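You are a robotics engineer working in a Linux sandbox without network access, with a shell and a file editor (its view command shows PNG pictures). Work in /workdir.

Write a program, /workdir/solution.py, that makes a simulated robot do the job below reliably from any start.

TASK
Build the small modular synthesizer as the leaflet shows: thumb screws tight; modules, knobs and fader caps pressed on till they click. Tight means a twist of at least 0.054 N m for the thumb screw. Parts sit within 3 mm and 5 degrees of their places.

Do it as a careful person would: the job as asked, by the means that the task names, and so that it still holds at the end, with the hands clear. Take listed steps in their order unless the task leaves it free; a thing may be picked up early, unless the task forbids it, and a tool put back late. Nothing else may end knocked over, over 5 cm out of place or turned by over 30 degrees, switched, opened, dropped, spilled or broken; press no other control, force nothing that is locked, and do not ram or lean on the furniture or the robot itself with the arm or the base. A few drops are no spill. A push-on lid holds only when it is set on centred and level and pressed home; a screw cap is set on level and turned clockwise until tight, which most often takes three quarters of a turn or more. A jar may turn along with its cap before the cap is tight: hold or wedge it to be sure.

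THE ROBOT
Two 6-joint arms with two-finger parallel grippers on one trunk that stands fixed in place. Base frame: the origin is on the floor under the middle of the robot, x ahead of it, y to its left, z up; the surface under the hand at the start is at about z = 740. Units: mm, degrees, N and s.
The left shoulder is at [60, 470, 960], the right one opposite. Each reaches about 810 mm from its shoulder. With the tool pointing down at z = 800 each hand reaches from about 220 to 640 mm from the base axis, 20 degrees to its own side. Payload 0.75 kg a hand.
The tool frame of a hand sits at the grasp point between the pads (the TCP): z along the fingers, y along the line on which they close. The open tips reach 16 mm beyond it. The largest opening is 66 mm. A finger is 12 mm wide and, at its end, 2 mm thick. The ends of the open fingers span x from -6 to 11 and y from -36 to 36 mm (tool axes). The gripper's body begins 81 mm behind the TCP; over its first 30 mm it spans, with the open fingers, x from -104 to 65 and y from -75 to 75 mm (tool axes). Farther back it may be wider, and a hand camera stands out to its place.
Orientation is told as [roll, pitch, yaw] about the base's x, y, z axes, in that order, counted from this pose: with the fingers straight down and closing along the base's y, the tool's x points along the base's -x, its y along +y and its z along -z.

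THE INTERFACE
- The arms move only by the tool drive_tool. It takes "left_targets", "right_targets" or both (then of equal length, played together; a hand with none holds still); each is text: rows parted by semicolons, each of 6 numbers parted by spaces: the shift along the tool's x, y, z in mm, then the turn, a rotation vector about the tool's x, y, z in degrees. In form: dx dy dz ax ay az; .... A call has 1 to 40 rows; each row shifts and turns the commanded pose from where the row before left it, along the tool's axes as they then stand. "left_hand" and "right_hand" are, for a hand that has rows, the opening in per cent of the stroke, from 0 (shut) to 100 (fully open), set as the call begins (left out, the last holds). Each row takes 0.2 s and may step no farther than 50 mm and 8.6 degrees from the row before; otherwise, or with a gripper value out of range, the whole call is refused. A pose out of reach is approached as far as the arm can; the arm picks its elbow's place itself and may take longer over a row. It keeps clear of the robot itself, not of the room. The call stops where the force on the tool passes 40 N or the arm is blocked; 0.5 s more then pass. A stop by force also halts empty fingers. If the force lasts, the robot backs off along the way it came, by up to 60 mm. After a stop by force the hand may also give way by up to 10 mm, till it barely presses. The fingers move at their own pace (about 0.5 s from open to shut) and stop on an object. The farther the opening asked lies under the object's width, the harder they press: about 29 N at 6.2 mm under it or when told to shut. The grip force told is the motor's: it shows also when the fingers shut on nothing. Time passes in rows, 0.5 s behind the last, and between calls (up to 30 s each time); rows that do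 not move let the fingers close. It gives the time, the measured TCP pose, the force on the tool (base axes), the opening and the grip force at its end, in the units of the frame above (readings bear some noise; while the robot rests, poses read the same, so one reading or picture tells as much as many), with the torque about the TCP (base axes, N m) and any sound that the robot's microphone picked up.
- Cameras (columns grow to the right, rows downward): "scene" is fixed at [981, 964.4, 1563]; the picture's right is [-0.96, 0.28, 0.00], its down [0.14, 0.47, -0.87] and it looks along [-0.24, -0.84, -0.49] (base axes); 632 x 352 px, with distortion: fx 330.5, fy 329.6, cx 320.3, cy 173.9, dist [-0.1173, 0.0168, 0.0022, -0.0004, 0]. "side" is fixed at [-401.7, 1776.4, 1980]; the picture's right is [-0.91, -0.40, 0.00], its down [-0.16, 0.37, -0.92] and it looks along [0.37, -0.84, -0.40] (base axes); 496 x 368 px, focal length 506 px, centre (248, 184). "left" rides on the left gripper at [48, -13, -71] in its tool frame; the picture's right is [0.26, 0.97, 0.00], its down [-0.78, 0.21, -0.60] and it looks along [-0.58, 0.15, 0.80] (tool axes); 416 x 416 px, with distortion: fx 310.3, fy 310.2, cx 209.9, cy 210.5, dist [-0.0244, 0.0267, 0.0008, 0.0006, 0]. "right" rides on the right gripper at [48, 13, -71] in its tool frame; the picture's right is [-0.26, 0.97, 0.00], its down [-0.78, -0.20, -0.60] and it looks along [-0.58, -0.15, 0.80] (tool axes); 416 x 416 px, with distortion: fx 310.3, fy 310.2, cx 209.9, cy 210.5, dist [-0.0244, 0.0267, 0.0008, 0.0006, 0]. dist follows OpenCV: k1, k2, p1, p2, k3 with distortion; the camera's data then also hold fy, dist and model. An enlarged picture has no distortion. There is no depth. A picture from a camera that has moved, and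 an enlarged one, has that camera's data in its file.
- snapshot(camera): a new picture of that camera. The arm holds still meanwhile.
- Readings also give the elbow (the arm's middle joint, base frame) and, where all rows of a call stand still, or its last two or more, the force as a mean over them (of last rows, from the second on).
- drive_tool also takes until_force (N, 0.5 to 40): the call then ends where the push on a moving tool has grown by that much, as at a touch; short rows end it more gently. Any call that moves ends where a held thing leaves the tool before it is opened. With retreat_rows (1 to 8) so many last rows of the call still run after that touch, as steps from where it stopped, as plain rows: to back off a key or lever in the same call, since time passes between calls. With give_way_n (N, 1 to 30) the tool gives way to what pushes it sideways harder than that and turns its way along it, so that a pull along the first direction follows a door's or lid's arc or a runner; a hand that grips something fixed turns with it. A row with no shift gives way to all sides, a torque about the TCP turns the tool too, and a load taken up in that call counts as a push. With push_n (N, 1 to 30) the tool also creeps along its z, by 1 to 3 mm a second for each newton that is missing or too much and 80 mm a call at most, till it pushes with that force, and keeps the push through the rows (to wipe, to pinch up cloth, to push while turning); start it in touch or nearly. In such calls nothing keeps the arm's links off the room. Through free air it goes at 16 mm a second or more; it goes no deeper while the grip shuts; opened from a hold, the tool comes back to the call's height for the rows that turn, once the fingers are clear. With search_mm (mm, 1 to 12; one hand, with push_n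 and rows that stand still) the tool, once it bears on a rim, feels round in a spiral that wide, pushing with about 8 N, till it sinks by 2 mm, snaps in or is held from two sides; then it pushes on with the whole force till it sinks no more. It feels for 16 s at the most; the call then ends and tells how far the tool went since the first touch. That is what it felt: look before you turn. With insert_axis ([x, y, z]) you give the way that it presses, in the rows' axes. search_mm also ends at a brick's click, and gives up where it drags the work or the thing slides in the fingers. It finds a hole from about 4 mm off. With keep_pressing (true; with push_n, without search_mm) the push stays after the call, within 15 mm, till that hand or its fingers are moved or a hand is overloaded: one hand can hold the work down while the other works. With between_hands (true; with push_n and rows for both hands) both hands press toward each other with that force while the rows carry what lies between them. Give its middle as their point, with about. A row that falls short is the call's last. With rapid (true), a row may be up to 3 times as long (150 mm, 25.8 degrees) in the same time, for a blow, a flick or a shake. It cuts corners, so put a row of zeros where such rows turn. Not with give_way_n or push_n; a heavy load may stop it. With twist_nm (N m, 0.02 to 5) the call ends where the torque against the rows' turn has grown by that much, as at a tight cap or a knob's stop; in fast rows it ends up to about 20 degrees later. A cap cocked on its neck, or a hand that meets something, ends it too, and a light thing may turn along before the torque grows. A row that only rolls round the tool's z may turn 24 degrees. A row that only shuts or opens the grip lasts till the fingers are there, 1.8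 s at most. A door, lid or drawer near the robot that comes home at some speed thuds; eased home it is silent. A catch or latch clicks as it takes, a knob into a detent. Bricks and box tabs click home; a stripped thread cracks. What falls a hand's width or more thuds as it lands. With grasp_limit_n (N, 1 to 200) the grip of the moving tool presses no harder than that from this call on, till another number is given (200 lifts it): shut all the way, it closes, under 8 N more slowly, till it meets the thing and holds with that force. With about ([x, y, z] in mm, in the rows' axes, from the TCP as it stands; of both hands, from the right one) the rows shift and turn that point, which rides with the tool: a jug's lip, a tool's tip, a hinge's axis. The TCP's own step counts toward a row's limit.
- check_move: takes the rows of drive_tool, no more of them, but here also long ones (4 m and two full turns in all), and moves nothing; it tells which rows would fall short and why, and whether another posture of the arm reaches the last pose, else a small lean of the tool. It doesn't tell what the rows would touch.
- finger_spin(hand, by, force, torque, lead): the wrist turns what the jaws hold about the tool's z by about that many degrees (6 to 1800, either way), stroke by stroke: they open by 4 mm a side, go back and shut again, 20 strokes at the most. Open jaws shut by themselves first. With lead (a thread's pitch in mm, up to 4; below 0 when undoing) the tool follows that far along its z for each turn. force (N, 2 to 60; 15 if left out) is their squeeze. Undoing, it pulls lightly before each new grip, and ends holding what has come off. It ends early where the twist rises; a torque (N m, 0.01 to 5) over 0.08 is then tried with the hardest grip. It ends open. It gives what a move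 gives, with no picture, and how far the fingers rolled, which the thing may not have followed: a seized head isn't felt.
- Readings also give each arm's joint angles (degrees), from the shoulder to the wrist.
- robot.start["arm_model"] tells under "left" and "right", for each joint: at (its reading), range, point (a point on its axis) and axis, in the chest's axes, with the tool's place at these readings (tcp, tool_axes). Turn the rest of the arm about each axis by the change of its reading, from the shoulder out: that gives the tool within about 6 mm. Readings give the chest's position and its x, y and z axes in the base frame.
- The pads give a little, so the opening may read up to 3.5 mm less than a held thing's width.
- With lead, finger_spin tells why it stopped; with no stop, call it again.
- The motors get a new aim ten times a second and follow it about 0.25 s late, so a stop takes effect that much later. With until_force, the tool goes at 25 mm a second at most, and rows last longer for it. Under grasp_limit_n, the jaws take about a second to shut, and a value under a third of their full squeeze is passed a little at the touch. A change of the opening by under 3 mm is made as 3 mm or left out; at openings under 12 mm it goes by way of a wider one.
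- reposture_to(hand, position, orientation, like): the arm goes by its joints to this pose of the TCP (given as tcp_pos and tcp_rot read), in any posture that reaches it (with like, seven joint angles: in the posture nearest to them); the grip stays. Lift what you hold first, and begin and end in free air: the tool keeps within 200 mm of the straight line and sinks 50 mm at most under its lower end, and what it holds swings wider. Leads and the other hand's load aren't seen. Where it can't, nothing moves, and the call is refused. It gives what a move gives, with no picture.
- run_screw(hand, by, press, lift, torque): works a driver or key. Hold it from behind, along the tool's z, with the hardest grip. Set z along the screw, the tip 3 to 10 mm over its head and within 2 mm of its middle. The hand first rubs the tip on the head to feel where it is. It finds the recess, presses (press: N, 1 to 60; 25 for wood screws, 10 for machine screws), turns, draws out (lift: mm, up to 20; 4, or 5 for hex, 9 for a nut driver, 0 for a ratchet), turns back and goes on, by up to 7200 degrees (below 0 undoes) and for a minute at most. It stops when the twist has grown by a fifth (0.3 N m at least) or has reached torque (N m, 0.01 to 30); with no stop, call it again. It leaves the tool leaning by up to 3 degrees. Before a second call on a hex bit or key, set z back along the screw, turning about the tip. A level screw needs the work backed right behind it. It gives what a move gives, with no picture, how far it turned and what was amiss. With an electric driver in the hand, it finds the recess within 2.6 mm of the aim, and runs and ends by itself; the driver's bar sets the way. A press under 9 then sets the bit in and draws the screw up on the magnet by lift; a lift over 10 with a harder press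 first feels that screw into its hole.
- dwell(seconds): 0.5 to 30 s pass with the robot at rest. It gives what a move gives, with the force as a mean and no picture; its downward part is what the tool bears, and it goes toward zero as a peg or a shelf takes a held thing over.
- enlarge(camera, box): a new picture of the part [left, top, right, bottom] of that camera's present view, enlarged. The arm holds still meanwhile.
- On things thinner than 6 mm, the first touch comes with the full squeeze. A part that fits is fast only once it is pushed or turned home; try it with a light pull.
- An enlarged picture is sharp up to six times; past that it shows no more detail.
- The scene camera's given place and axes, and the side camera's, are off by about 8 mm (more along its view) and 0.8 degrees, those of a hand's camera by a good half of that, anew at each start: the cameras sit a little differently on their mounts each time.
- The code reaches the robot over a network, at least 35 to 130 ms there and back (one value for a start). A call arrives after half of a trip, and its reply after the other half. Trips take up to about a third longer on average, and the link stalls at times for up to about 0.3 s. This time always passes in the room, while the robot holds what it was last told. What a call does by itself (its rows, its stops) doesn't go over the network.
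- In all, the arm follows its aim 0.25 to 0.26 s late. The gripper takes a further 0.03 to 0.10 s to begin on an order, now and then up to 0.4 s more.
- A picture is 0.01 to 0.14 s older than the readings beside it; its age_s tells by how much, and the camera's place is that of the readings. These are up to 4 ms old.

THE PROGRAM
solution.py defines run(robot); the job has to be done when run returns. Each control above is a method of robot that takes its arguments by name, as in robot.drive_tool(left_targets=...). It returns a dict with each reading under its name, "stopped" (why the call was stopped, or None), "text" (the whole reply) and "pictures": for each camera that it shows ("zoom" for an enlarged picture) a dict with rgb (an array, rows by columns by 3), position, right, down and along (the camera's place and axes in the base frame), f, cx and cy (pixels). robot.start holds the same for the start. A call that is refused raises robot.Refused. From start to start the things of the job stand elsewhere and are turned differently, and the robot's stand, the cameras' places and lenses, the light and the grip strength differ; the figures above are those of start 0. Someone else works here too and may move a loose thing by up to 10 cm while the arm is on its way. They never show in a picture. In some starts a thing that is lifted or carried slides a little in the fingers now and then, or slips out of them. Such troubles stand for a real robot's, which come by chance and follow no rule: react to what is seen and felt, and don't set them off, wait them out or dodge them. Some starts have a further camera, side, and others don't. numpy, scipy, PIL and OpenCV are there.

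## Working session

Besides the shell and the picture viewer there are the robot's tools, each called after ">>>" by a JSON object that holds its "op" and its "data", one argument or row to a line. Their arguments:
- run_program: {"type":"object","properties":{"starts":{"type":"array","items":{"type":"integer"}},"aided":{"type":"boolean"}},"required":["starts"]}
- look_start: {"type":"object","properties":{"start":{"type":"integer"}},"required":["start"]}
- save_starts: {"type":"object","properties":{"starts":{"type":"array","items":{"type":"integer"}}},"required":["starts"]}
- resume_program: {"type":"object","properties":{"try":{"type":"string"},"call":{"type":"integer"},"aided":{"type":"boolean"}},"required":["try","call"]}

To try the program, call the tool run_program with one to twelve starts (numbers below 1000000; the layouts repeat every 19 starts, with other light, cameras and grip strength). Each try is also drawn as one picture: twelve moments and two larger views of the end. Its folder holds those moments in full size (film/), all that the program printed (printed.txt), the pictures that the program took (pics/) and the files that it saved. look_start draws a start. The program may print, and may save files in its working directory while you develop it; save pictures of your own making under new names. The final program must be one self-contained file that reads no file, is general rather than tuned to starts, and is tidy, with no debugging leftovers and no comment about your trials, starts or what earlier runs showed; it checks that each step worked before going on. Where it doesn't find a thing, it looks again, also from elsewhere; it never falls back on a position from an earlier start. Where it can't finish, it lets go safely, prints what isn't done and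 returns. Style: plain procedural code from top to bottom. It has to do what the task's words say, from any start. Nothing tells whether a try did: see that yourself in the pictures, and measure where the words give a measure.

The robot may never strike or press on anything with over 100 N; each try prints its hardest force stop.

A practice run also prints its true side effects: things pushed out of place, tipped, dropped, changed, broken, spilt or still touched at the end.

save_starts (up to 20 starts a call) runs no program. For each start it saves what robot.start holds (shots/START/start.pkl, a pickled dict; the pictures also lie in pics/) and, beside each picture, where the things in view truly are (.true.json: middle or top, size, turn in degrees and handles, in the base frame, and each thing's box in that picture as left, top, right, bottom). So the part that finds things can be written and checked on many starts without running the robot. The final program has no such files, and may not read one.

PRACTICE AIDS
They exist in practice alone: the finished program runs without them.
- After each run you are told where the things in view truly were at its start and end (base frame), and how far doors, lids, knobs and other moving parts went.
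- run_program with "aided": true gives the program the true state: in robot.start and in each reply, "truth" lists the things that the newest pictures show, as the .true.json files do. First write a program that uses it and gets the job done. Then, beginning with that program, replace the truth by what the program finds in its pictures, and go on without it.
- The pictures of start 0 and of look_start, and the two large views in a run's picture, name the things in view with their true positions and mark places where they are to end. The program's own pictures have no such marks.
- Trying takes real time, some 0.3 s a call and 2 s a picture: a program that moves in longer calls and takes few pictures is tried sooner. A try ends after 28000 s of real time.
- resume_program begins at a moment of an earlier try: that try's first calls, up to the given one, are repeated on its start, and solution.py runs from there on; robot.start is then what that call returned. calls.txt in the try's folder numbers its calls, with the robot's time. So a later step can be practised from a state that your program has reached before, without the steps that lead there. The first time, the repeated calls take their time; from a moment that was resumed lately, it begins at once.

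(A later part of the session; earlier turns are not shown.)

```bash
cd /workdir && cat src/80*
```

```text
# ---------------------------------------------------------------- handling a thing

MOUTHS = {'cheek': 18, 'module': 12, 'screw': 10, 'knob': 12.5, 'cap': 12.5}  # how far over its seat a part first meets it
SEARCH = [np.zeros(3)] * 3 + [reach * about(2, 140 * k)[:, 0] * [1.7, 0.7, 0] for k, reach in enumerate(np.linspace(1.2, 2.6, 8))]
PINCH_PLAY = np.array([0.6, 0.25, 0.6, 1.5, 3, 1.5])  # how a thing may shift between the fingers


def watch(arm, thing, point=None):
    """Updates the model from a picture taken where the arm is, a close one of a small thing or of a point.
    Tells whether the thing may be where it is thought to be."""
    view = picture(arm, placed(thing)[:3, 3] if extent(thing) < 30 else point, 90)
    observe(view)
    for doubted in poorly_seen([world.case] + [thing] * (thing is not world.case), 0.66):
        refit(view, doubted)
    log_watch(arm, thing, view)  # dev
    return not thing.missed


def watch_case(arm, point=None):
    loosen(world.case, leeway(world.case, 1.5))
    if not watch(arm, world.case, point):
        raise Mishap('the case has moved')


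def close_in(arm, T, distances, way=Z):
    for distance in distances:
        nudge(arm, shifted(T, distance * way))
        if bears(arm):
            return
    creep(arm, T, 1.2, tries=3)


def rise(arm, height):
    glide(arm, shifted(placed(arm.tool), height * Z))


def pick_up(thing, carry):
    """Grasps and lifts a thing as planned. Gives False, with nothing touched, if the plan has to be made anew."""
    arm, way = carry.arm, way_out(carry.tool)
    thing.pose = before = min(thing.pose @ twins(thing.family), key=lambda T: norm(step_between(T @ carry.grasp, carry.tool)[3:]))
    park(other_arm(arm))
    travel(arm, shifted(carry.tool, 45 * way), carry.opening)
    loosen(thing, leeway(thing, 1) * [1, 1, 0.3, 0.3, 0.3, 1])
    thing.known = watch(arm, thing)
    moved = step_between(before, placed(thing)) * (1 if extent(thing) > 30 else [1, 1, 1, 0, 0, 1])
    if not thing.known or norm(moved * [1, 1, 1, 0.5, 0.5, 0.5]) > 6:
        return False
    close_in(arm, nudged(before, moved) @ inv(before) @ carry.tool, (30, 19, 9, 0), way)
    set_grip(arm, 0)
    log('GRIP', thing.name, arm.width, carry.width, miss_of(arm, nudged(before, moved) @ inv(before) @ carry.tool))  # dev
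    if not -4 < arm.width - carry.width < (2.5 if extent(thing) > 30 else 0.7):
        thing.known = False
        raise Mishap(f'the grasp of the {thing.name} failed')
    pinch = inv(placed(arm.tool)) @ placed(thing) @ carry.grasp @ pose(at=TIP)
    squared = nudged(pinch, np.r_[-Y * pinch[1, 3], np.cross(pinch[:3, 1], Y) / DEG])
    arm.holds, thing.lay, thing.seat, thing.turns = thing, placed(thing), None, 0
    put(thing, placed(arm.tool) @ squared @ inv(carry.grasp @ pose(at=TIP)), PINCH_PLAY, arm.tool)
    watch(arm, thing)
    rise(arm, 40)
    world.clicked = False
    return True


def check_hold(arm, play=1.0):
    loosen(arm.holds, play * PINCH_PLAY)
    return watch(arm, arm.holds)


def ease(arm):
    """Takes the pressure off whatever the tool bears on."""
    if bears(arm):
        drive(arm, np.linspace(arm.aim, arm.links.angles, 3)[1:])
    relax(arm)


def let_go(arm, opening):
    ease(arm)
    thing, arm.holds = arm.holds, None
    put(thing, placed(thing), leeway(thing, 1.5))
    set_grip(arm, opening)
    rise(arm, 45)


def lower(arm, T):
    """Brings the held thing to a pose from above, till it bears on what is under it."""
    thing = arm.holds
    travel(arm, shifted(T @ inv(thing.pose), 25 * Z))
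    check_hold(arm)
    for height in (12, *np.arange(4, -12, -2.5)):
        nudge(arm, shifted(T @ inv(thing.pose), height * Z))
        if bears(arm):
            break
    log('LAID', step_between(T, placed(thing)))  # dev


def tool_for(arm, parent, seat, offset):
    """The tool's pose that has the held thing at an offset from its seat on a parent."""
    return placed(parent) @ shifted(seat, offset) @ inv(arm.holds.pose)


def off_seat(thing, parent, seat):
    return step_between(seat, inv(placed(parent)) @ placed(thing))


def peck(arm, parent, seat, offset):
    """Lowers the held thing toward its seat till it bears on something. Tells whether it is felt and seen to have gone in."""
    thing, mouth = arm.holds, MOUTHS[arm.holds.family]
    point, inside = apply(thing.pose, -10 * Z), 9 if thing.family == 'cheek' else mouth - 3.7
    creep(arm, tool_for(arm, parent, seat, offset + (mouth + 3) * Z), 0.7, point, 5)
    height = off_seat(thing, parent, seat)[2]
    while not bears(arm) and height > -8:
        height = min(height, off_seat(thing, parent, seat)[2] + 1) - (2 if height > mouth - 4 else 3.5)
        nudge(arm, tool_for(arm, parent, seat, offset + height * Z), point)
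        log('      rel', off_seat(thing, parent, seat))  # dev
    log('PECK', thing.name, offset, off_seat(thing, parent, seat), arm.force.round())  # dev
    if world.clicked or not -6.5 < off_seat(thing, parent, seat)[2] < inside:
        return world.clicked
    return check_hold(arm) and off_seat(thing, parent, seat)[2] < inside + 1 and angle_between(placed(thing)[:3, 2], Z) < 14


def insert(arm, parent, seat):
    """Brings the held thing over its seat and pecks at that, farther and farther around, and most of all along the
    fingers' faces, where the camera judges worst. Tells whether it went in. A cheek comes down clear of the case first."""
    family, doubts = arm.holds.family, 0
    mouth, outward = MOUTHS[family] * Z, 7 * np.sign(seat[0, 3]) * X * (family == 'cheek')
    for _ in range(3):
        travel(arm, tool_for(arm, parent, seat, mouth + 32 * Z + outward))
        loosen(parent, leeway(parent, 1))
        check_hold(arm)
        if not parent.missed:
            break
        find_moved()
    facing = about(2, heading((inv(placed(parent)) @ placed(arm.tool))[:3, 1]) + 90)
    for offset in SEARCH:
        T = tool_for(arm, parent, seat, mouth / 2)
        if strain(angles_for(arm, T), 1.5) == np.inf or room(arm, obstacles(arm), T, arm.width) < -4:
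            break
        for height, share in ((22, 1), (13, 1), (7, 0.5)) if family == 'cheek' else ((11, 0),):
            nudge(arm, tool_for(arm, parent, seat, mouth + height * Z + share * outward))
        loosen(parent, leeway(parent, 0.5))
        doubts += not check_hold(arm, 0.6) or parent.missed
        if doubts > 2:
            break
        if angle_between(placed(arm.holds)[:3, 2], Z) < 12 and peck(arm, parent, seat, facing @ offset):
            return True
        nudge(arm, shifted(placed(arm.tool), 7 * Z))
    return False


def set_down(arm, T, opening):
    """Leaves the held thing at a pose for the time being; a screw may go into a hole of the rack."""
    thing, board = arm.holds, named('board')[0]
    if cdist([T[:3, 3]], apply(placed(board), RACK_HOLES)).min() > 15:
        lower(arm, T)
    elif not insert(arm, board, inv(placed(board)) @ T):
        raise Mishap("the screw doesn't go into the rack")
    let_go(arm, opening)
    thing.known = watch(arm, thing)


def lay_aside(arm):
    """Lays the held thing on a free part of the table: the way up that it lay, or else as it hangs from the upright hand."""
    thing, side = arm.holds, world.arms.index(arm)
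    spot = free_spots(scenery(surroundings([world.table])), extent(thing))[side]
    poses = pose(about(2, ANY)[:, None] @ np.array([thing.lay[:3, :3], POINTING_DOWN @ thing.pose[:3, :3]]), spot)
    poses[..., 2, 3] += TABLE_TOP - apply(poses, thing.shape['corners'].reshape(-1, 3))[..., 2].min(-1)
    costs = reach_costs(poses @ inv(thing.pose), 2)[side] + [0, 1.3]
    set_down(arm, poses.reshape(-1, 4, 4)[costs.argmin()], arm.width + 13)
    thing.known = False


def push(arm, most, point=TIP):
    """Pushes straight down with a point of the tool, harder and harder, till a click or that many newtons."""
    for _ in range(14):
        if world.clicked or arm.force[2] > most or norm(arm.force) > most + 3:
            break
        effect = jacobian(arm.links.angles + arm.links.offsets, point)
        drive(arm, [arm.aim - 3.5 * effect[2] / (1000 * DEG * STIFFNESS)] * 3)


def handiest(tools, costs):
    """The arm and the one of some poses of the tool that cost least. The other arm makes way."""
    side, k = np.unravel_index(costs.argmin(), costs.shape)
    if costs[side, k] == np.inf:
        raise Mishap('no arm reaches the place')
    park(world.arms[1 - side])
    return world.arms[side], tools[k]


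def hover(arm, T, opening):
    """Brings the tool over a pose at the case and looks. Gives that pose as the case is now seen to stand."""
    on_case = inv(placed(world.case)) @ T
    travel(arm, shifted(T, 38 * Z), opening)
    watch_case(arm)
    return placed(world.case) @ on_case


def press(point, most):
    """Presses on a point of the case with the shut fingertips of the arm that reaches it best. Tells how far over it they ended."""
    R = about(2, np.arange(0, 360, 15))[:, None] @ about(0, np.arange(-30, 31, 10)) @ POINTING_DOWN
    tools = placed(world.case) @ pose(R.reshape(-1, 3, 3), point) @ pose(at=-TIP)
    costs = reach_costs(tools, 12) + [np.nan_to_num(norm(angles_for(arm, tools) - arm.links.angles, axis=1)) / 200 for arm in world.arms]
    costs += np.maximum(3 - room(world.left, scenery(surroundings()), shifted(tools, 4 * Z), 0), 0)
    arm, T = handiest(tools, costs)
    T = hover(arm, T, 0)
    close_in(arm, T, (18, 8, 3, *range(0, -10, -2)))
    push(arm, most)
    log('PRESSED', world.clicked, arm.name, miss_of(arm, T), arm.force)  # dev
    height = -miss_of(arm, T)[2]
    ease(arm)
    rise(arm, 40)
    return height


def way_into_the_open(scene, points, length):
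    """The level shift of a length that gains some points the most room without running them into anything or off the table."""
    ways = length * about(2, np.arange(0, 360, 10))[:, :, 0]
    gaps = clearance(scene, points + ways[:, None, None] * np.reshape((0.25, 0.5, 0.9, 1.4), (4, 1, 1)), 12)
    ends = points.mean(0) + ways
    costs = -np.sqrt(gaps.clip(0)).mean((1, 2)) - 0.2 * gaps.min(2).clip(-4, 0).mean(1) + (ends[:, 0] < world.edge + length)
    return ways[np.argmin(costs + norm(ends - nearest_arm(points[0]).shoulder[:3, 3], axis=1).clip(540) / 150)]


def drag_clear(thing):
    """Draws a thing that lies too close to others into the open, with the fingertips pressing on its top."""
    T, scene = placed(thing), scenery(surroundings([thing]))
    points = apply(T, thing.shape['marks'][:, :3])
    way = way_into_the_open(scene, points[points[:, 2] > points[:, 2].min() + 3], 13 + extent(thing) / 2)
    top, turned = np.array([*T[:2, 3], points[:, 2].max()]), heading(T[:3, 2] if abs(T[2, 2]) < 0.7 else T[:3, 1])
    R = about(2, (turned, turned + 180))[:, None] @ about(1, (-20, 0, 20)) @ POINTING_DOWN
    tools = pose(R.reshape(-1, 3, 3), top) @ pose(at=-TIP)
    arm, tool = handiest(tools, reach_costs(tools, 6) + np.maximum(3 - room(world.left, scene, shifted(tools, 4 * Z), 8), 0))
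    travel(arm, shifted(tool, 40 * Z), 25)
    watch(arm, thing)
    set_grip(arm, 8)
    close_in(arm, shifted(tool, (placed(thing) - T)[:3, 3]), (22, 10, 4, 4, *range(2, -6, -2)))
    push(arm, 11)
    log('DRAG', where(thing), way, miss_of(arm, tool), arm.force)  # dev
    step = angles_for(arm, shifted(placed(arm.tool), way)) - angles_for(arm, placed(arm.tool))
    thing.known = False
    drive(arm, np.linspace(arm.aim, arm.aim + np.nan_to_num(step), 9)[1:])
    ease(arm)
    rise(arm, 45)


def roll(arm, angle, step=23.5, **options):
    """Turns the wrist alone."""
    return drive(arm, np.linspace(arm.aim, [*arm.aim[:5], angle], int(abs(angle - arm.aim[5]) / step) + 2)[1:], **options)


def stroke(arm, screw, head, slowly):
    """Grips a screw's head and turns it by up to nearly a turn. Tells whether it stopped the wrist or rolled out of the grip."""
    roll(arm, -160)
    put(screw, placed(screw), (0.3, 0.3, 1, 0.5, 0.5, 0), world.case)
    watch_case(arm, placed(screw)[:3, 3])
    axis = np.array([2.6 if slowly else 1.2, 0, TIP[2]])
    level = about(2, heading(-placed(arm.tool)[:3, 0])) @ POINTING_DOWN
    creep(arm, pose(level, apply(placed(world.case), head)) @ pose(at=-axis), 0.8, axis, 4)
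    set_grip(arm, 6.5)
    if arm.width < 9.5:
        screw.known = False
        raise Mishap('the screw is not between the fingers')
    reply = roll(arm, -5, 4, twist_nm=0.07) if slowly else roll(arm, 160, twist_nm=0.05)
    screw.turns += (arm.links.angles[5] + 160) / 360
    resisted = 'torque' in (reply['stopped'] or '') or arm.width < 9.5
    log('STROKE', arm.name, arm.links.angles[5].round(), int(resisted), arm.width, off_seat(screw, world.case, screw.seat))  # dev
    set_grip(arm, 24)
    return resisted


def tighten(screw):
    """Turns a screw in. Once it resists, two slow strokes have to meet 0.07 N m. Tells whether they did with the screw down,
    which is felt if it has made too few turns for that."""
    head = apply(screw.seat, -2 * Z)
    tools = pose(about(2, np.arange(0, 360, 10)) @ POINTING_DOWN, apply(placed(world.case), head) + TIP * Z)
    costs = reach_costs(tools, 0) + [np.nan_to_num(abs(angles_for(arm, tools)[:, 5] + 140)) / 100 + norm(miss_of(arm, tools[0])) / 1500
                                     for arm in world.arms]
    (arm, T), stops = handiest(tools, costs), 0
    close_in(arm, hover(arm, T, 26), (18, 8))
    for _ in range(16):
        stops = stops + 1 if stroke(arm, screw, head, stops > 0) else stops * (screw.turns > 5.5)
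        if stops == 3:
            break
    rise(arm, 40)
    return stops == 3 and (screw.turns > 5.5 or press(apply(screw.seat, 5.5 * Z), 8) < 2)


def drag_case(goal):
    """Slides the case to a goal, with a hand on each cheek."""
    case, grasps, holds = world.case, grasps_of('cheek'), []
    cheeks = sorted(named('cheek'), key=lambda cheek: cheek.seat[0, 3])
    park(world.right)
    for side, (arm, cheek) in enumerate(zip(world.arms, cheeks)):
        here, there = (station(cheek, T @ cheek.seat, grasps, 4) for T in (placed(case), goal))
        costs = here.costs[side] + there.costs[side] + 99 * (apply(grasps.poses, TIP)[:, 2] < 14)
        if costs.min() > 99:
            raise Mishap('the case is out of reach')
        close_in(arm, hover(arm, shifted(here.tools[np.unravel_index(costs.argmin(), costs.shape)], 3 * Z), 27), (22, 10, 0))
        set_grip(arm, 0)
        if arm.width < 12:
            raise Mishap('the grasp of the case failed')
        holds.append(inv(placed(case)) @ placed(arm.tool))
    for T in [*case_way(goal), goal]:
        left, right = (np.linspace(arm.aim, angles_for(arm, T @ hold) + 0.7 * (arm.aim - arm.links.angles), 6)[1:]
                       for arm, hold in zip(world.arms, holds))
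        rows, world.right.aim = rows_of(world.right, right), right[-1]
        put(case, T, leeway(case, 8))
        drive(world.left, left, right_targets='; '.join(rows))
        log('   drag', [miss_of(arm, T @ hold) for arm, hold in zip(world.arms, holds)], world.right.force)  # dev
    for arm in world.arms:
        drive(arm, [arm.links.angles])
        set_grip(arm, 27)
        rise(arm, 45)
    look(world.left, goal[:3, 3], 300)
```

```bash
cd /workdir && cat src/90*
```

```text
# ---------------------------------------------------------------- the job

PRESS_POINTS = {'cheek': (0, 0, 23), 'module': (0, 3, 0), 'white module': (0, 18, 0), 'knob': (0, 0, 8), 'cap': (0, 0, 8)}


def leaflet_steps():
    """Each part with its seat on the case, in the leaflet's order."""
    steps = [('cheek', pose(at=(141 * s, 0, 31))) for s in (1, -1)]
    steps += [(colour + ' module', module_seat(colour)) for colour in MODULES]
    steps += [('screw', module_seat(colour) @ pose(at=(0, SCREW_Y, 8.5))) for colour in MODULES]
    for colour in sorted(MODULES, key=lambda colour: colour == 'green'):
        steps += [('cap' if colour == 'green' else colour + ' knob', module_seat(colour) @ pose(at=(0, y, 10))) for y in MODULES[colour][2]]
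    return steps


def sits(thing, seat, height):
    """Whether a thing is known to be on a seat, no higher than that over it."""
    shift = off_seat(thing, world.case, seat)[:3]
    return thing.known and norm(shift[:2]) < 3 and shift[2] < height and angle_between(placed(thing)[:3, 2], Z) < 3 + 150 / extent(thing)


def next_carry(things, seat):
    """The handiest of some like things, and how to carry it toward a seat. If none can be grasped, one is drawn clear."""
    goal = placed(world.case) @ seat
    found = sorted((thing for thing in things if thing.known), key=lambda thing: norm((placed(thing) - goal)[:3, 3]) - 500 * placed(thing)[2, 2])
    for thing in found:
        put(thing, rested(scenery(surroundings([thing])), thing, placed(thing), 4.5), leeway(thing, 0.7))
        carry = plan(thing, goal)
        if carry:
            return thing, carry
    if not found:
        raise Mishap(f'no {things[0].name} is found')
    drag_clear(found[0])
    raise Mishap(f"the {things[0].name} couldn't be grasped where it lay")


def find_lost(things):
    find_moved()
    for thing in things:
        if not thing.known:
            find_again(thing)


def fetch(things, seat):
    """Gets one of some like things into a hand, grasped so that it can go on a seat; on the way it may be set down."""
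    for _ in range(8):
        thing, carry = next_carry(things, seat)
        target = inv(placed(world.case)) @ carry.target
        if pick_up(thing, carry):
            if carry.final:
                return thing, carry, target
            set_down(carry.arm, carry.target, carry.release)
            things = [thing]
        find_lost(things)
    raise Mishap(f"the {things[0].name} can't be turned the right way")


def set_on(things, seat):
    """Sets one of some like things on a seat and gives that one. One that was set there before is taken to be there
    still unless it is seen elsewhere: making it fast will tell."""
    case, height = world.case, MOUTHS[things[0].family] - 2
    find_lost(things)
    for thing in things:
        threaded = thing.turns > 1 and norm(off_seat(thing, case, seat)[:2]) < 8
        if sits(thing, seat, height) or thing.seat is seat and (threaded or not thing.known):
            return thing
        thing.seat = None
    thing, carry, target = fetch(things, seat)
    if not insert(carry.arm, case, target):
        raise Mishap(f"the {thing.name} doesn't go in")
    if thing.family in ('knob', 'cap'):
        push(carry.arm, 16, thing.pose[:3, 3])
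    let_go(carry.arm, carry.release)
    put(thing, placed(case) @ shifted(target, 4.5 * Z * (thing.family == 'screw')), leeway(thing, 1), case)
    loosen(case, leeway(case, 1))
    thing.seat, thing.known = seat, watch(carry.arm, thing)
    log('LEFT', thing.name, off_seat(thing, case, target), world.clicked)  # dev
    find_moved()
    if not (world.clicked or sits(thing, seat, height)) and examine(carry.arm, thing, placed(thing)) and not sits(thing, seat, height):
        raise Mishap(f"the {thing.name} isn't on its seat")
    return thing


def install(kind, seat):
    """Sets a loose thing of a kind on its seat and makes it fast. From then on it is a part of the case."""
    case = world.case
    thing = set_on([thing for thing in named(kind) if thing.seat is None or thing.seat is seat], seat)
    put(thing, placed(thing), leeway(thing, 1), case)
    thing.seat, point = seat, PRESS_POINTS.get(kind, PRESS_POINTS.get(thing.family))
    if kind == 'screw':
        fast = tighten(thing)
    elif kind == 'cheek':
        fast = abs(press(apply(seat, point), 12)) < 4
    else:
        for most in (30, 33):
            if not world.clicked:
                press(apply(seat, point), most)
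        fast = world.clicked
    thing.known = False
    if not fast:
        raise Mishap(f"the {kind} isn't fast")
    case.shape = joined(case.shape, thing.shape, seat[:3, 3])


def move_case(goal):
    find_moved()
    if norm(step_between(placed(world.case), goal)) > 20 and not in_the_way(goal):
        drag_case(goal)


def bring_case_near(for_modules):
    """Slides the case to where it is best worked on, unless it still is there."""
    find_moved()
    if for_modules not in world.work_poses or norm(step_between(placed(world.case), world.work_poses[for_modules])) > 35:
        world.work_poses[for_modules] = work_pose(for_modules)
        move_case(world.work_poses[for_modules])


def free_hand(arm):
    """Puts back what the hand still holds, opens it and lifts it clear."""
    thing = arm.holds
    if thing and arm.width < 2:
        put(thing, placed(thing), 0)
        arm.holds, thing.known = None, False
    drive(arm, [arm.links.angles])
    if arm.holds:
        rise(arm, 35)
        lay_aside(arm)
    elif placed(arm.tool)[2, 3] < SAFE_HEIGHT:
        set_grip(arm, arm.width + 9)
        rise(arm, 50)


def works(step, *arguments):
    """Carries out a step and tells whether it went without a mishap."""
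    try:
        step(*arguments)
    except (Mishap, world.robot.Refused) as trouble:
        print('Mishap:', trouble)
        log('MISHAP', trouble)  # dev
        return False
    return True


def persist(tries, step, *arguments):
    """Tries a step till it works, and frees the hands after each mishap."""
    for _ in range(tries):
        if works(step, *arguments):
            return True
        for arm in world.arms:
            any(works(free_hand, arm) for _ in range(3))
    return False


def assemble(steps):
    """Takes steps off the list as they are done, till one doesn't work in several tries."""
    failures = 0
    while steps and failures < (3 if world.case.missed else 7):
        kind, seat = steps[0]
        log('STEP', 20 - len(steps), kind)  # dev
        if kind != 'cheek':
            persist(2, bring_case_near, kind.endswith('module'))
        failures = 0 if persist(1, install, kind, seat) else failures + 1
        if not failures:
            del steps[0]
            checkpoint('s%d' % (20 - len(steps)))  # dev


def run(robot):
    steps = leaflet_steps()
    for _ in range(3):
        begin(robot)
        if persist(1, survey):
            world.home = placed(world.case)
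            checkpoint('survey')  # dev
            assemble(steps)
            break
    finish(steps)


def finish(steps):
    """Puts the synthesizer back where the case stood, takes the hands away and tells what is left to do."""
    if all(kind != 'cheek' for kind, _ in steps):
        persist(3, move_case, world.home)
    for arm in world.arms:
        persist(2, park, arm)
    print('Not done: ' + ', '.join(kind for kind, _ in steps) if steps else 'The synthesizer is built.')
```

```bash
cd /workdir; cat dev/lg dev/seg; dev/lg 031_start83 'STEP|MISHAP|DRAG|GRIP screw|PECK screw|LAID' 170 | tail -60
```

```text
#!/bin/bash
# lg RUN [pattern]
grep -E "${2:-STEP|plan|GRIP|LAID|PECK|LEFT|PRESSED|STROKE|MISHAP|FAILED|DOUBT|work pose|fits}" /workdir/runs/$1*/log.txt | cut -c1-${3:-210}; grep -A30 CRASH /workdir/runs/$1*/log.txt | tail -12
#!/bin/bash
# seg RUN t0 t1 [exclude] [width]
awk -v a=$2 -v b=$3 '$1+0>=a && $1+0<=b' /workdir/runs/$1/log.txt | grep -a -v -E "${4:- \. [lr] }" | sed 's/  */ /g' | cut -c1-${5:-150}
 333.6 STEP 0 cheek
 387.0 STEP 1 cheek
 411.4 LAID [ 1.98  1.72  0.39 -0.27 -0.53 -0.7 ]
 441.6 LAID [ 0.46  0.11  0.65 -1.13  0.11  0.77]
 495.0 STEP 2 red module
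 589.1 STEP 3 blue module
 661.4 MISHAP the blue module isn't fast
 666.4 STEP 3 blue module
 718.0 STEP 4 yellow module
 770.5 STEP 5 green module
 814.9 STEP 6 white module
 857.2 STEP 7 screw
 914.2 GRIP screw 12.6 14 [-0.47 -0.99 -0.67]
 931.0 PECK screw [0. 0. 0.] [ 1.32 -0.94  4.32  0.93  0.62 -0.04] [ -4. -12.  11.]
1053.0 STEP 8 screw
1064.3 GRIP screw 12.2 14 [0.6  1.14 0.99]
1077.6 PECK screw [0. 0. 0.] [ 0.04 -0.22  4.27 -0.38 -0.42  0.05] [ 4.  5. 11.]
1218.0 STEP 9 screw
1231.2 GRIP screw 12.6 14 [-0.39  0.4   0.73]
1247.1 PECK screw [0. 0. 0.] [ 0.21  0.02  4.42 -0.16  0.45 -0.19] [-2. -5.  8.]
1375.7 STEP 10 screw
1394.4 GRIP screw 11.8 14 [0.87 0.86 1.04]
1407.6 LAID [ 0.84 -0.07 -1.31 -0.2  -0.22  0.17]
1422.3 GRIP screw 11.8 14 [-0.56  0.09  0.58]
1452.2 PECK screw [0. 0. 0.] [ 0.16  0.72 -0.13  0.59  0.45 -0.24] [-2. -4. 14.]
1471.5 GRIP screw 12.5 14 [ 0.04 -2.17 -0.3 ]
1488.6 PECK screw [0. 0. 0.] [ 0.08 -0.41  4.13 -1.16  0.45  0.06] [-4. -7.  9.]
1608.4 STEP 11 screw
1638.6 DRAG screw [ 349.8 -170.4  755.8] yaw -96.8 tilt 91.0 [-10.25 -17.75   0.  ] [2.39 2.32 3.28] [ 4.72  4.35 12.48]
1643.0 MISHAP the screw couldn't be grasped where it lay
1648.1 STEP 11 screw
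1684.0 DRAG screw [ 350.  -170.8  755.8] yaw -39.4 tilt 90.3 [-10.25 -17.75   0.  ] [ 0.05 -0.03  2.19] [-1.1  -1.87 12.87]
1688.1 MISHAP stopped in row 4 (right hand): the held thing left the tool; the commanded pose is now the measured one
1693.1 STEP 11 screw
1728.0 DRAG screw [ 341.7 -184.2  755.8] yaw 61.7 tilt 88.5 [ 0.  20.5  0. ] [ 1.44 -1.08  1.08] [-3.8 -2.9 11.8]
1732.9 MISHAP stopped in row 3 (right hand): the held thing left the tool; the commanded pose is now the measured one
1737.9 STEP 11 screw
1770.2 GRIP screw 11.8 14 [-1.06 -0.89  0.4 ]
1784.6 LAID [ 1.53  0.57 -0.9   0.82 -0.68  0.01]
1803.0 GRIP screw 11.8 14 [-1.77  0.61 -0.97]
1814.7 PECK screw [0. 0. 0.] [ 0.27  0.58 10.44 -0.28  0.07  0.46] [-10.  -0.   8.]
1825.9 PECK screw [0. 0. 0.] [ 0.55 -0.13  9.85  0.4   0.01 -0.58] [ 1. -1.  9.]
1833.0 PECK screw [0. 0. 0.] [-0.01  0.54  9.9   0.06 -0.57 -0.12] [-5. -1.  8.]
1841.1 PECK screw [-1.78  1.    0.  ] [-1.47  1.47 10.2   0.38 -0.52 -0.53] [-6. -0. 14.]
1842.3 MISHAP the screw doesn't go into the rack
1856.1 LAID [ 0.47 -0.41 -0.86 -0.71 -0.09 -0.32]
1860.1 STEP 11 screw
2170.3 MISHAP no screw is found
2176.2 STEP 11 screw
2474.4 MISHAP no screw is found
2476.8 STEP 11 screw
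2779.3 MISHAP no screw is found
```

```bash
cd /workdir && cat src/70* src/50*
```

```text
# ---------------------------------------------------------------- planning grasps

def grasps_of(family):
    """The ways to pinch a thing: the tool's poses in the thing's axes, the widths held and what each way costs."""
    along_x, along_y, along_z, leans, rows = about(2, 90), UPRIGHT, about(0, (90, -90)), range(-180, 180, 10), []
    pinches = {  # the closing line, the width, the place of the fingertips, their depth beyond it, the leans, the cost
        'module': [(about(2, yaw), 10.4, (0, 53, 9), 3, range(-50, 51, 10), 0) for yaw in (0, 180)],
        'cheek': [(along_x, 16, (0, y, z), 0, leans, abs(y) / 40) for y in range(-60, 61, 20) for z in (15, 9, -9)]
        + [(line, 46, (0, y, 0), 2, leans, abs(y) / 20) for line in along_z for y in range(-30, 31, 15)],
        'screw': [(along_y, 14, (0, 0, 0), depth, leans, cost) for depth, cost in ((4, 0), (2, 0.3))]
        + [(line, 24, (0, 0, -6), 3.5, (0,), 3) for line in along_z],
        'knob': [(along_y, 18, (0, 0, 0), depth, leans, cost) for depth, cost in ((3, 0), (1.5, 0.3))]
        + [(line, 16, (0, 0, 0), 3, (0,), 1) for line in along_z],
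        'cap': [(line, width, (0, 0, 0), depth, leans, cost) for line, width in zip((along_x, along_y, *along_z), (12, 18, 16, 16))
                for depth, cost in ((2.5, 0), (0.5, 0.2), (-1.5, 0.5))],
    }
    for line, width, place, depth, angles, cost in pinches[family]:
        rows += [(pose(line @ about(1, lean) @ POINTING_DOWN, place) @ pose(at=depth * Z - TIP), width, cost) for lean in angles]
    return Record(**dict(zip(('poses', 'widths', 'costs'), map(np.array, zip(*rows)))))


def twins(family):
    """The turns about its own axis that leave a thing as it was."""
    return pose(about(2, np.arange(0, 360, {'screw': 15, 'knob': 15, 'cap': 180, 'cheek': 180}.get(family, 360))))


def way_out(T):
    """The direction, as nearly up as the fingers allow, in which the tool comes and goes."""
    return unit(Z - T[2, 1] * T[:3, 1])


def surroundings(but=()):
    """The shapes and poses of the things on the table and of the robot's body."""
    things = known_things([world.left.tool, world.right.tool, *but])
    return [(thing.shape, placed(thing)) for thing in things] + [(ROBOT_BODY, pose())]


def best_opening(arm, scene, T, width):
    """The clearance of the hand on its way to a grasp, and the opening that gives it."""
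    way = shifted(T, np.array([[0], [7], [20], [45]]) * way_out(T))
    return max((min(room(arm, scene, way, width + extra).min(), 4), width + extra) for extra in (4, 7, 13))


def reach_costs(tools, lean_cost):
    """What poses of the tool cost each arm. Leaning and strained postures cost more."""
    lean = angle_between(tools[..., :3, 2], -Z)
    cost = np.where(lean > 75, np.inf, lean_cost * (lean / 45) ** 2)
    return np.array([cost + 1.5 * strain(angles_for(arm, tools)) + 0.5 * strain(angles_for(arm, shifted(tools, 40 * Z))) for arm in world.arms])


def station(thing, T, grasps, lean_cost=1.0, rolls=(0,), cost=0):
    """A pose of a thing, with what each grasp costs each arm there. Collisions are only looked for later."""
    rolled = pose(at=TIP) @ pose(about(0, rolls)) @ pose(at=-TIP)
    tools = ((T @ twins(thing.family))[:, None, None] @ grasps.poses @ rolled[:, None]).reshape(-1, len(grasps.poses), 4, 4)
    cost = cost + (tools[..., 2, 1] / 0.35) ** 2 + grasps.costs / 2 + np.resize(np.abs(rolls) / 8, len(tools))[:, None]
    cost[apply(tools, HAND_BODY['corners'].reshape(-1, 3))[..., 2].min(-1) < TABLE_TOP] = np.inf
    return Record(pose=T, tools=tools, costs=cost + reach_costs(tools, lean_cost), openings={}, scene=None)


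def free_spots(scene, size):
    """Places on the table to set a thing down: a roomy one for each arm, and one between them that may be narrow."""
    spots = np.insert(grid(np.arange(250, 540, 15), np.arange(-420, 421, 15)).reshape(-1, 2), 2, TABLE_TOP + 5, 1)
    gaps = np.minimum(clearance(scene, spots, size + 80), spots[:, 0] - world.edge + 20)
    reach = np.array([np.maximum(abs(norm(spots[:, :2] - arm.shoulder[:2, 3], axis=1) - 430) - 80, 0) for arm in world.arms])
    return [spots[np.argmax(gaps - far - 500 * (gaps < need + 12))] - 5 * Z
            for far, need in ((0.4 * reach[0], size), (0.4 * reach[1], size), (0.8 * reach.max(0), min(size, 25)))]


def free_rack_holes():
    boards = [placed(thing) for thing in known_things() if thing.family == 'board']
    others = scenery([(thing.shape, placed(thing)) for thing in known_things() if thing.family != 'board'])
    return [hole for T in boards for hole in apply(T, RACK_HOLES) if clearance(others, hole + 8 * Z) > 10]


def way_stations(thing, grasps):
    """The poses in which a thing can be left to be grasped anew."""
    rests = {'cheek': [(UPRIGHT, 23, 0), (ON_SIDE, 8, 0), (ON_END, 70, 1), (ON_END.T, 70, 1)], 'module': [(about(0, 8), 22.2, 2)],
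             'screw': [(ON_SIDE, 7, 0)]}.get(thing.family, [(R, height, 0) for R, height, _ in RESTS[thing.family][1:]])
    scene, outside = scenery(surroundings([thing, world.table])), skin(thing.shape['corners'], 15)
    poses = [(pose(about(2, yaw) @ R, spot + height * Z), cost) for spot in free_spots(scene, extent(thing)) for R, height, cost in rests
             for yaw in range(0, 360 // len(twins(thing.family)) if abs(R[2, 2]) > 0.9 else 360, 30)]
    stations = [station(thing, T, grasps, cost=cost) for T, cost in poses
                if clearance(scene, apply(T, outside)).min() > 10 and apply(T, outside)[:, 0].min() > world.edge]
    if thing.family == 'screw':
        stations += [station(thing, pose(at=hole + 8.5 * Z), grasps, cost=0.5) for hole in free_rack_holes()]
    return stations


def plan(thing, goal):
    """The first carry of the cheapest series, three at most, that brings a thing to its goal; or None."""
    grasps, around = grasps_of(thing.family), surroundings([thing])
    stations = [station(thing, placed(thing), grasps, rolls=(0,) if thing.family in ('screw', 'knob') else (0, -8, 8, -16, 16, -24, 24)),
                station(thing, goal, grasps, 6.0), *way_stations(thing, grasps)]
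    costs = np.array([one.costs.min(1).ravel() for one in stations])
    for _ in range(4000):
        to_go = [costs[1]]  # for each arm and grasp, with the thing in hand and 0, 1 or 2 stops ahead
        for _ in range(2):
            to_go.append(np.min(costs[2:] + np.min(costs[2:] + to_go[-1], 1, keepdims=True) + 2, 0, initial=np.inf))
        stops = np.argmin([np.min(costs[0] + ahead) for ahead in to_go])
        if np.min(costs[0] + to_go[stops]) == np.inf:
            break
        steps, at = [], 0
        for left in range(stops, -1, -1):
            hold = np.argmin(costs[at] + to_go[left])
            then = 2 + np.argmin(costs[2:, hold] + np.min(costs[2:] + to_go[left - 1], 1)) if left else 1
            steps, at = steps + [(at, hold), (then, hold)], then
        ends = []
        for at, hold in steps:
            one, (side, grasp) = stations[at], divmod(hold, len(grasps.poses))
            key = side, one.costs[side, :, grasp].argmin(), grasp
            if key in one.openings:
                ends.append(Record(arm=world.arms[side], tool=one.tools[key[1:]], opening=one.openings[key], target=one.pose,
                                   grasp=grasps.poses[grasp], width=grasps.widths[grasp]))
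                continue
            one.scene = one.scene or scenery(around + [(thing.shape, one.pose)])
            gap, one.openings[key] = best_opening(world.arms[side], one.scene, one.tools[key[1:]], grasps.widths[grasp])
            one.costs[key] += np.inf if gap < 0.4 else 0.5 * max(3 - gap, 0) ** 2
            costs[at] = one.costs.min(1).ravel()
        if len(ends) == len(steps):
            log_plan(thing, ends, np.min(costs[0] + to_go[stops]), sum(len(one.openings) for one in stations))  # dev
            return Record(**{**vars(ends[0]), 'target': ends[1].tool @ inv(ends[1].grasp), 'release': ends[1].opening, 'final': stops == 0})
    return None


# ---------------------------------------------------------------- driving the arms
# arm.aim holds the joint angles of the commanded pose. Friction lets a joint trail its aim: by
# TRAIL[1] when it moves the positive way and by TRAIL[0] the other way.

TRAIL = np.array([[-0.1, -1.0, -0.3, -0.08, -0.12, -0.1], [0.1, 0.3, 0.15, 0.08, 0.08, 0.1]])
STIFFNESS = np.array([0.75, 4.6, 4.0, 1.4, 0.65, 0.2])  # N m for each degree
STROKE = 66.0
TIP = np.array([3.2, 0, 16.3])  # the middle of the fingertips, in the tool's axes
PADS = TIP - 4 * Z


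def read_pose(reply, side):
    roll, pitch, yaw = reply[side + '_tcp_rot']
    return pose(about(2, yaw) @ about(1, pitch) @ about(0, roll) @ POINTING_DOWN, reply[side + '_tcp_pos'])


def new_arm(side, start):
    out = 1 if side == 'left' else -1
    arm = Record(name=side, out=out, shoulder=pose(at=(60, 470 * out, 960)), signs=np.array([-out, 1, 1, -out, 1, -out]),
                 holds=None, aim=None)
    picture = arm.lens = start['pictures'][side]
    axes = Rotation.from_matrix(np.c_[picture['right'], picture['down'], picture['along']]).as_matrix()
    arm.base = new_frame('base', None, arm.shoulder, (5, 4, 3, 0.3, 0.3, 0))
    arm.links = new_frame('links', arm.base, pose(), (0.7, 0.7, 0.7, 2, 2, 3), angles=np.zeros(6))
    arm.links.offsets = np.zeros(6)
    arm.tool = new_frame('tool', arm.links, pose(), 0)
    arm.camera = new_frame('camera', arm.tool, inv(read_pose(start, side)) @ pose(axes, picture['position']), (4, 3, 5, 0.5, 0.5, 0.5))
    arm.fingers = [new_thing(f'{s} finger') for s in SIGNS]
    for finger in arm.fingers:
        put(finger, pose(), 0, arm.tool)
    world.arms.append(arm)
    return arm


def set_fingers(arm, width):
    arm.width = width
    for s, finger in zip(SIGNS, arm.fingers):
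        finger.pose = pose(at=(0, s * width / 2, 0))


def take_readings(reply):
    """Sets both arms' links and fingers from a reply. The error of the last posture fades as an arm moves."""
    for arm in world.arms:
        q = np.delete(reply[arm.name + '_joint angles'], 2) * arm.signs
        effect = jacobian(q) / np.repeat([4, 1.2], 3)[:, None]
        miss = step_between(arm.shoulder @ linkage(q)[0], read_pose(reply, arm.name)) / np.repeat([4, 1.2], 3)
        q = q + np.linalg.solve(effect.T @ effect + np.eye(6), effect.T @ miss)
        kept = np.exp(-norm(q - arm.links.angles) / 25)
        arm.tool.pose = nudged(pose(), kept * step_between(pose(), arm.tool.pose))
        world.doubt[arm.tool.slot] *= kept
        world.doubt[:, arm.tool.slot] *= kept
        loosen(arm.tool, np.sqrt(1 - kept ** 2) * np.repeat([0.4, 0.12], 3))
        arm.links.angles, arm.links.pose = q, linkage(q + arm.links.offsets)[0]
        set_fingers(arm, reply[arm.name + '_gripper_width'])
        arm.force = np.array(reply.get(arm.name + '_mean force', reply[arm.name + '_ft_force']))
        if arm.aim is None:
            arm.aim = q


def begin(robot):
    world.robot, world.frames, world.things, world.arms, world.doubt = robot, [], [], [], np.zeros((0, 0))
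    world.table, world.edge, world.work_poses = new_thing('table'), NEAREST, {}
    put(world.table, pose(at=TABLE_TOP * Z), 0)
    world.left, world.right = new_arm('left', robot.start), new_arm('right', robot.start)
    take_readings(robot.dwell(seconds=0.5))


def rows_of(arm, aims):
    path = linkage(np.array([arm.aim, *aims]))[0]
    steps = inv(path[:-1]) @ path[1:]
    return [' '.join(f'{value:.3f}' for value in row) for row in np.c_[steps[:, :3, 3], turn_of(steps)]]


def drive(arm, aims, opening=None, **options):
    """Commands a row for each set of joint angles, and the opening in mm. A stop that wasn't asked for is a mishap."""
    rows = rows_of(arm, aims)
    if opening is not None:
        options[arm.name + '_hand'] = float(np.clip(100 * opening / STROKE, 0, 100))
    for first in range(0, len(rows), 40):
        reply = world.robot.drive_tool(**{arm.name + '_targets': '; '.join(rows[first:first + 40])}, **options)
        take_readings(reply)
        log_reply(arm, reply, aims[-1], len(rows))  # dev
        world.clicked |= any(sound in str(reply.get('heard')) for sound in ('snap', 'click'))
        if reply['stopped']:
            break
    arm.aim = arm.links.angles if reply['stopped'] else np.array(aims[-1])
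    if arm.holds and arm.width < 2:
        raise Mishap(f'the {arm.holds.name} slipped out of the fingers')
    if reply['stopped'] and 'twist_nm' not in options:
        raise Mishap(reply['stopped'])
    return reply


def set_grip(arm, opening):
    drive(arm, [arm.aim] * 2, opening)


def relax(arm):
    """In free air no joint is farther from its aim than friction allows: a greater gap is a drift of the aim."""
    arm.aim = arm.links.angles + np.clip(arm.aim - arm.links.angles, *TRAIL)


def spaced(corners, stride=42):
    """Joint angles along the lines between corners, close enough together to be rows."""
    rows = []
    for a, b in zip(corners, corners[1:]):
        path = linkage(np.linspace(a, b, 13))[0]
        steps = inv(path[:-1]) @ path[1:]
        count = 12 * max(norm(steps[:, :3, 3], axis=1).max() / stride, norm(turn_of(steps), axis=1).max() / min(8.2, stride / 3))
        rows.extend(np.linspace(a, b, int(count) + 2)[1:])
    return rows


def follow(arm, corners, opening=None, stride=42):
    """Moves through sets of joint angles, aiming past each by as much as the joints will trail."""
    ways = np.diff([arm.links.angles, *corners], axis=0)
    aims = corners + TRAIL.mean(0) + 0.8 * np.ptp(TRAIL, axis=0) * np.clip(ways / 0.2, -1, 1)
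    reply = drive(arm, spaced([arm.aim, *aims], stride), opening)
    relax(arm)
    return reply


def bears(arm):
    """Whether the tool is pushed upward by more than the joints' friction can account for."""
    return arm.force[2] > 7.5


def nudge(arm, T, point=TIP):
    """One small step that brings a point of the tool toward where the pose T has it.
    The large joints move in jerks, so each of them is only used where that pays."""
    q, weights = arm.links.angles, np.array([1, 1, 0.8, 0.7, 0.7, 1])
    miss = step_between(placed(arm.tool) @ pose(at=point), T @ pose(at=point)) * weights
    effect, choices = jacobian(q + arm.links.offsets, point) * weights[:, None], []
    for large in itertools.product((0, 1), repeat=3):
        used = effect * (*large, 1, 1, 1)
        step = np.linalg.solve(used.T @ used + 0.05 * np.eye(6), used.T @ miss)
        choices.append((np.sum((used @ step - miss) ** 2) + np.sum((0.13 * used) ** 2), step))
    step = min(choices, key=lambda choice: choice[0])[1]
    aim = np.where(abs(step) > 0.05, q + step + np.where(step > 0, TRAIL[1], TRAIL[0]), 0.85 * arm.aim + 0.15 * q)
    reply = drive(arm, [*spaced([arm.aim, aim], 12), aim])
    if not bears(arm):
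        arm.aim = arm.aim + np.sign(step) * ((arm.links.angles - q) * np.sign(step) > 0.08) * (abs(step) > 0.05)
        relax(arm)
    return reply


def miss_of(arm, T, point=TIP):
    return apply(T, point) - apply(placed(arm.tool), point)


def creep(arm, T, tolerance=0.6, point=TIP, tries=8):
    """Nudges till a point of the tool is where the pose T has it; its height matters less."""
    for _ in range(tries):
        if norm(miss_of(arm, T, point) * [1, 1, 0.4]) < tolerance and norm(step_between(placed(arm.tool), T)[3:]) < 2.2:
            return
        nudge(arm, T, point)
```

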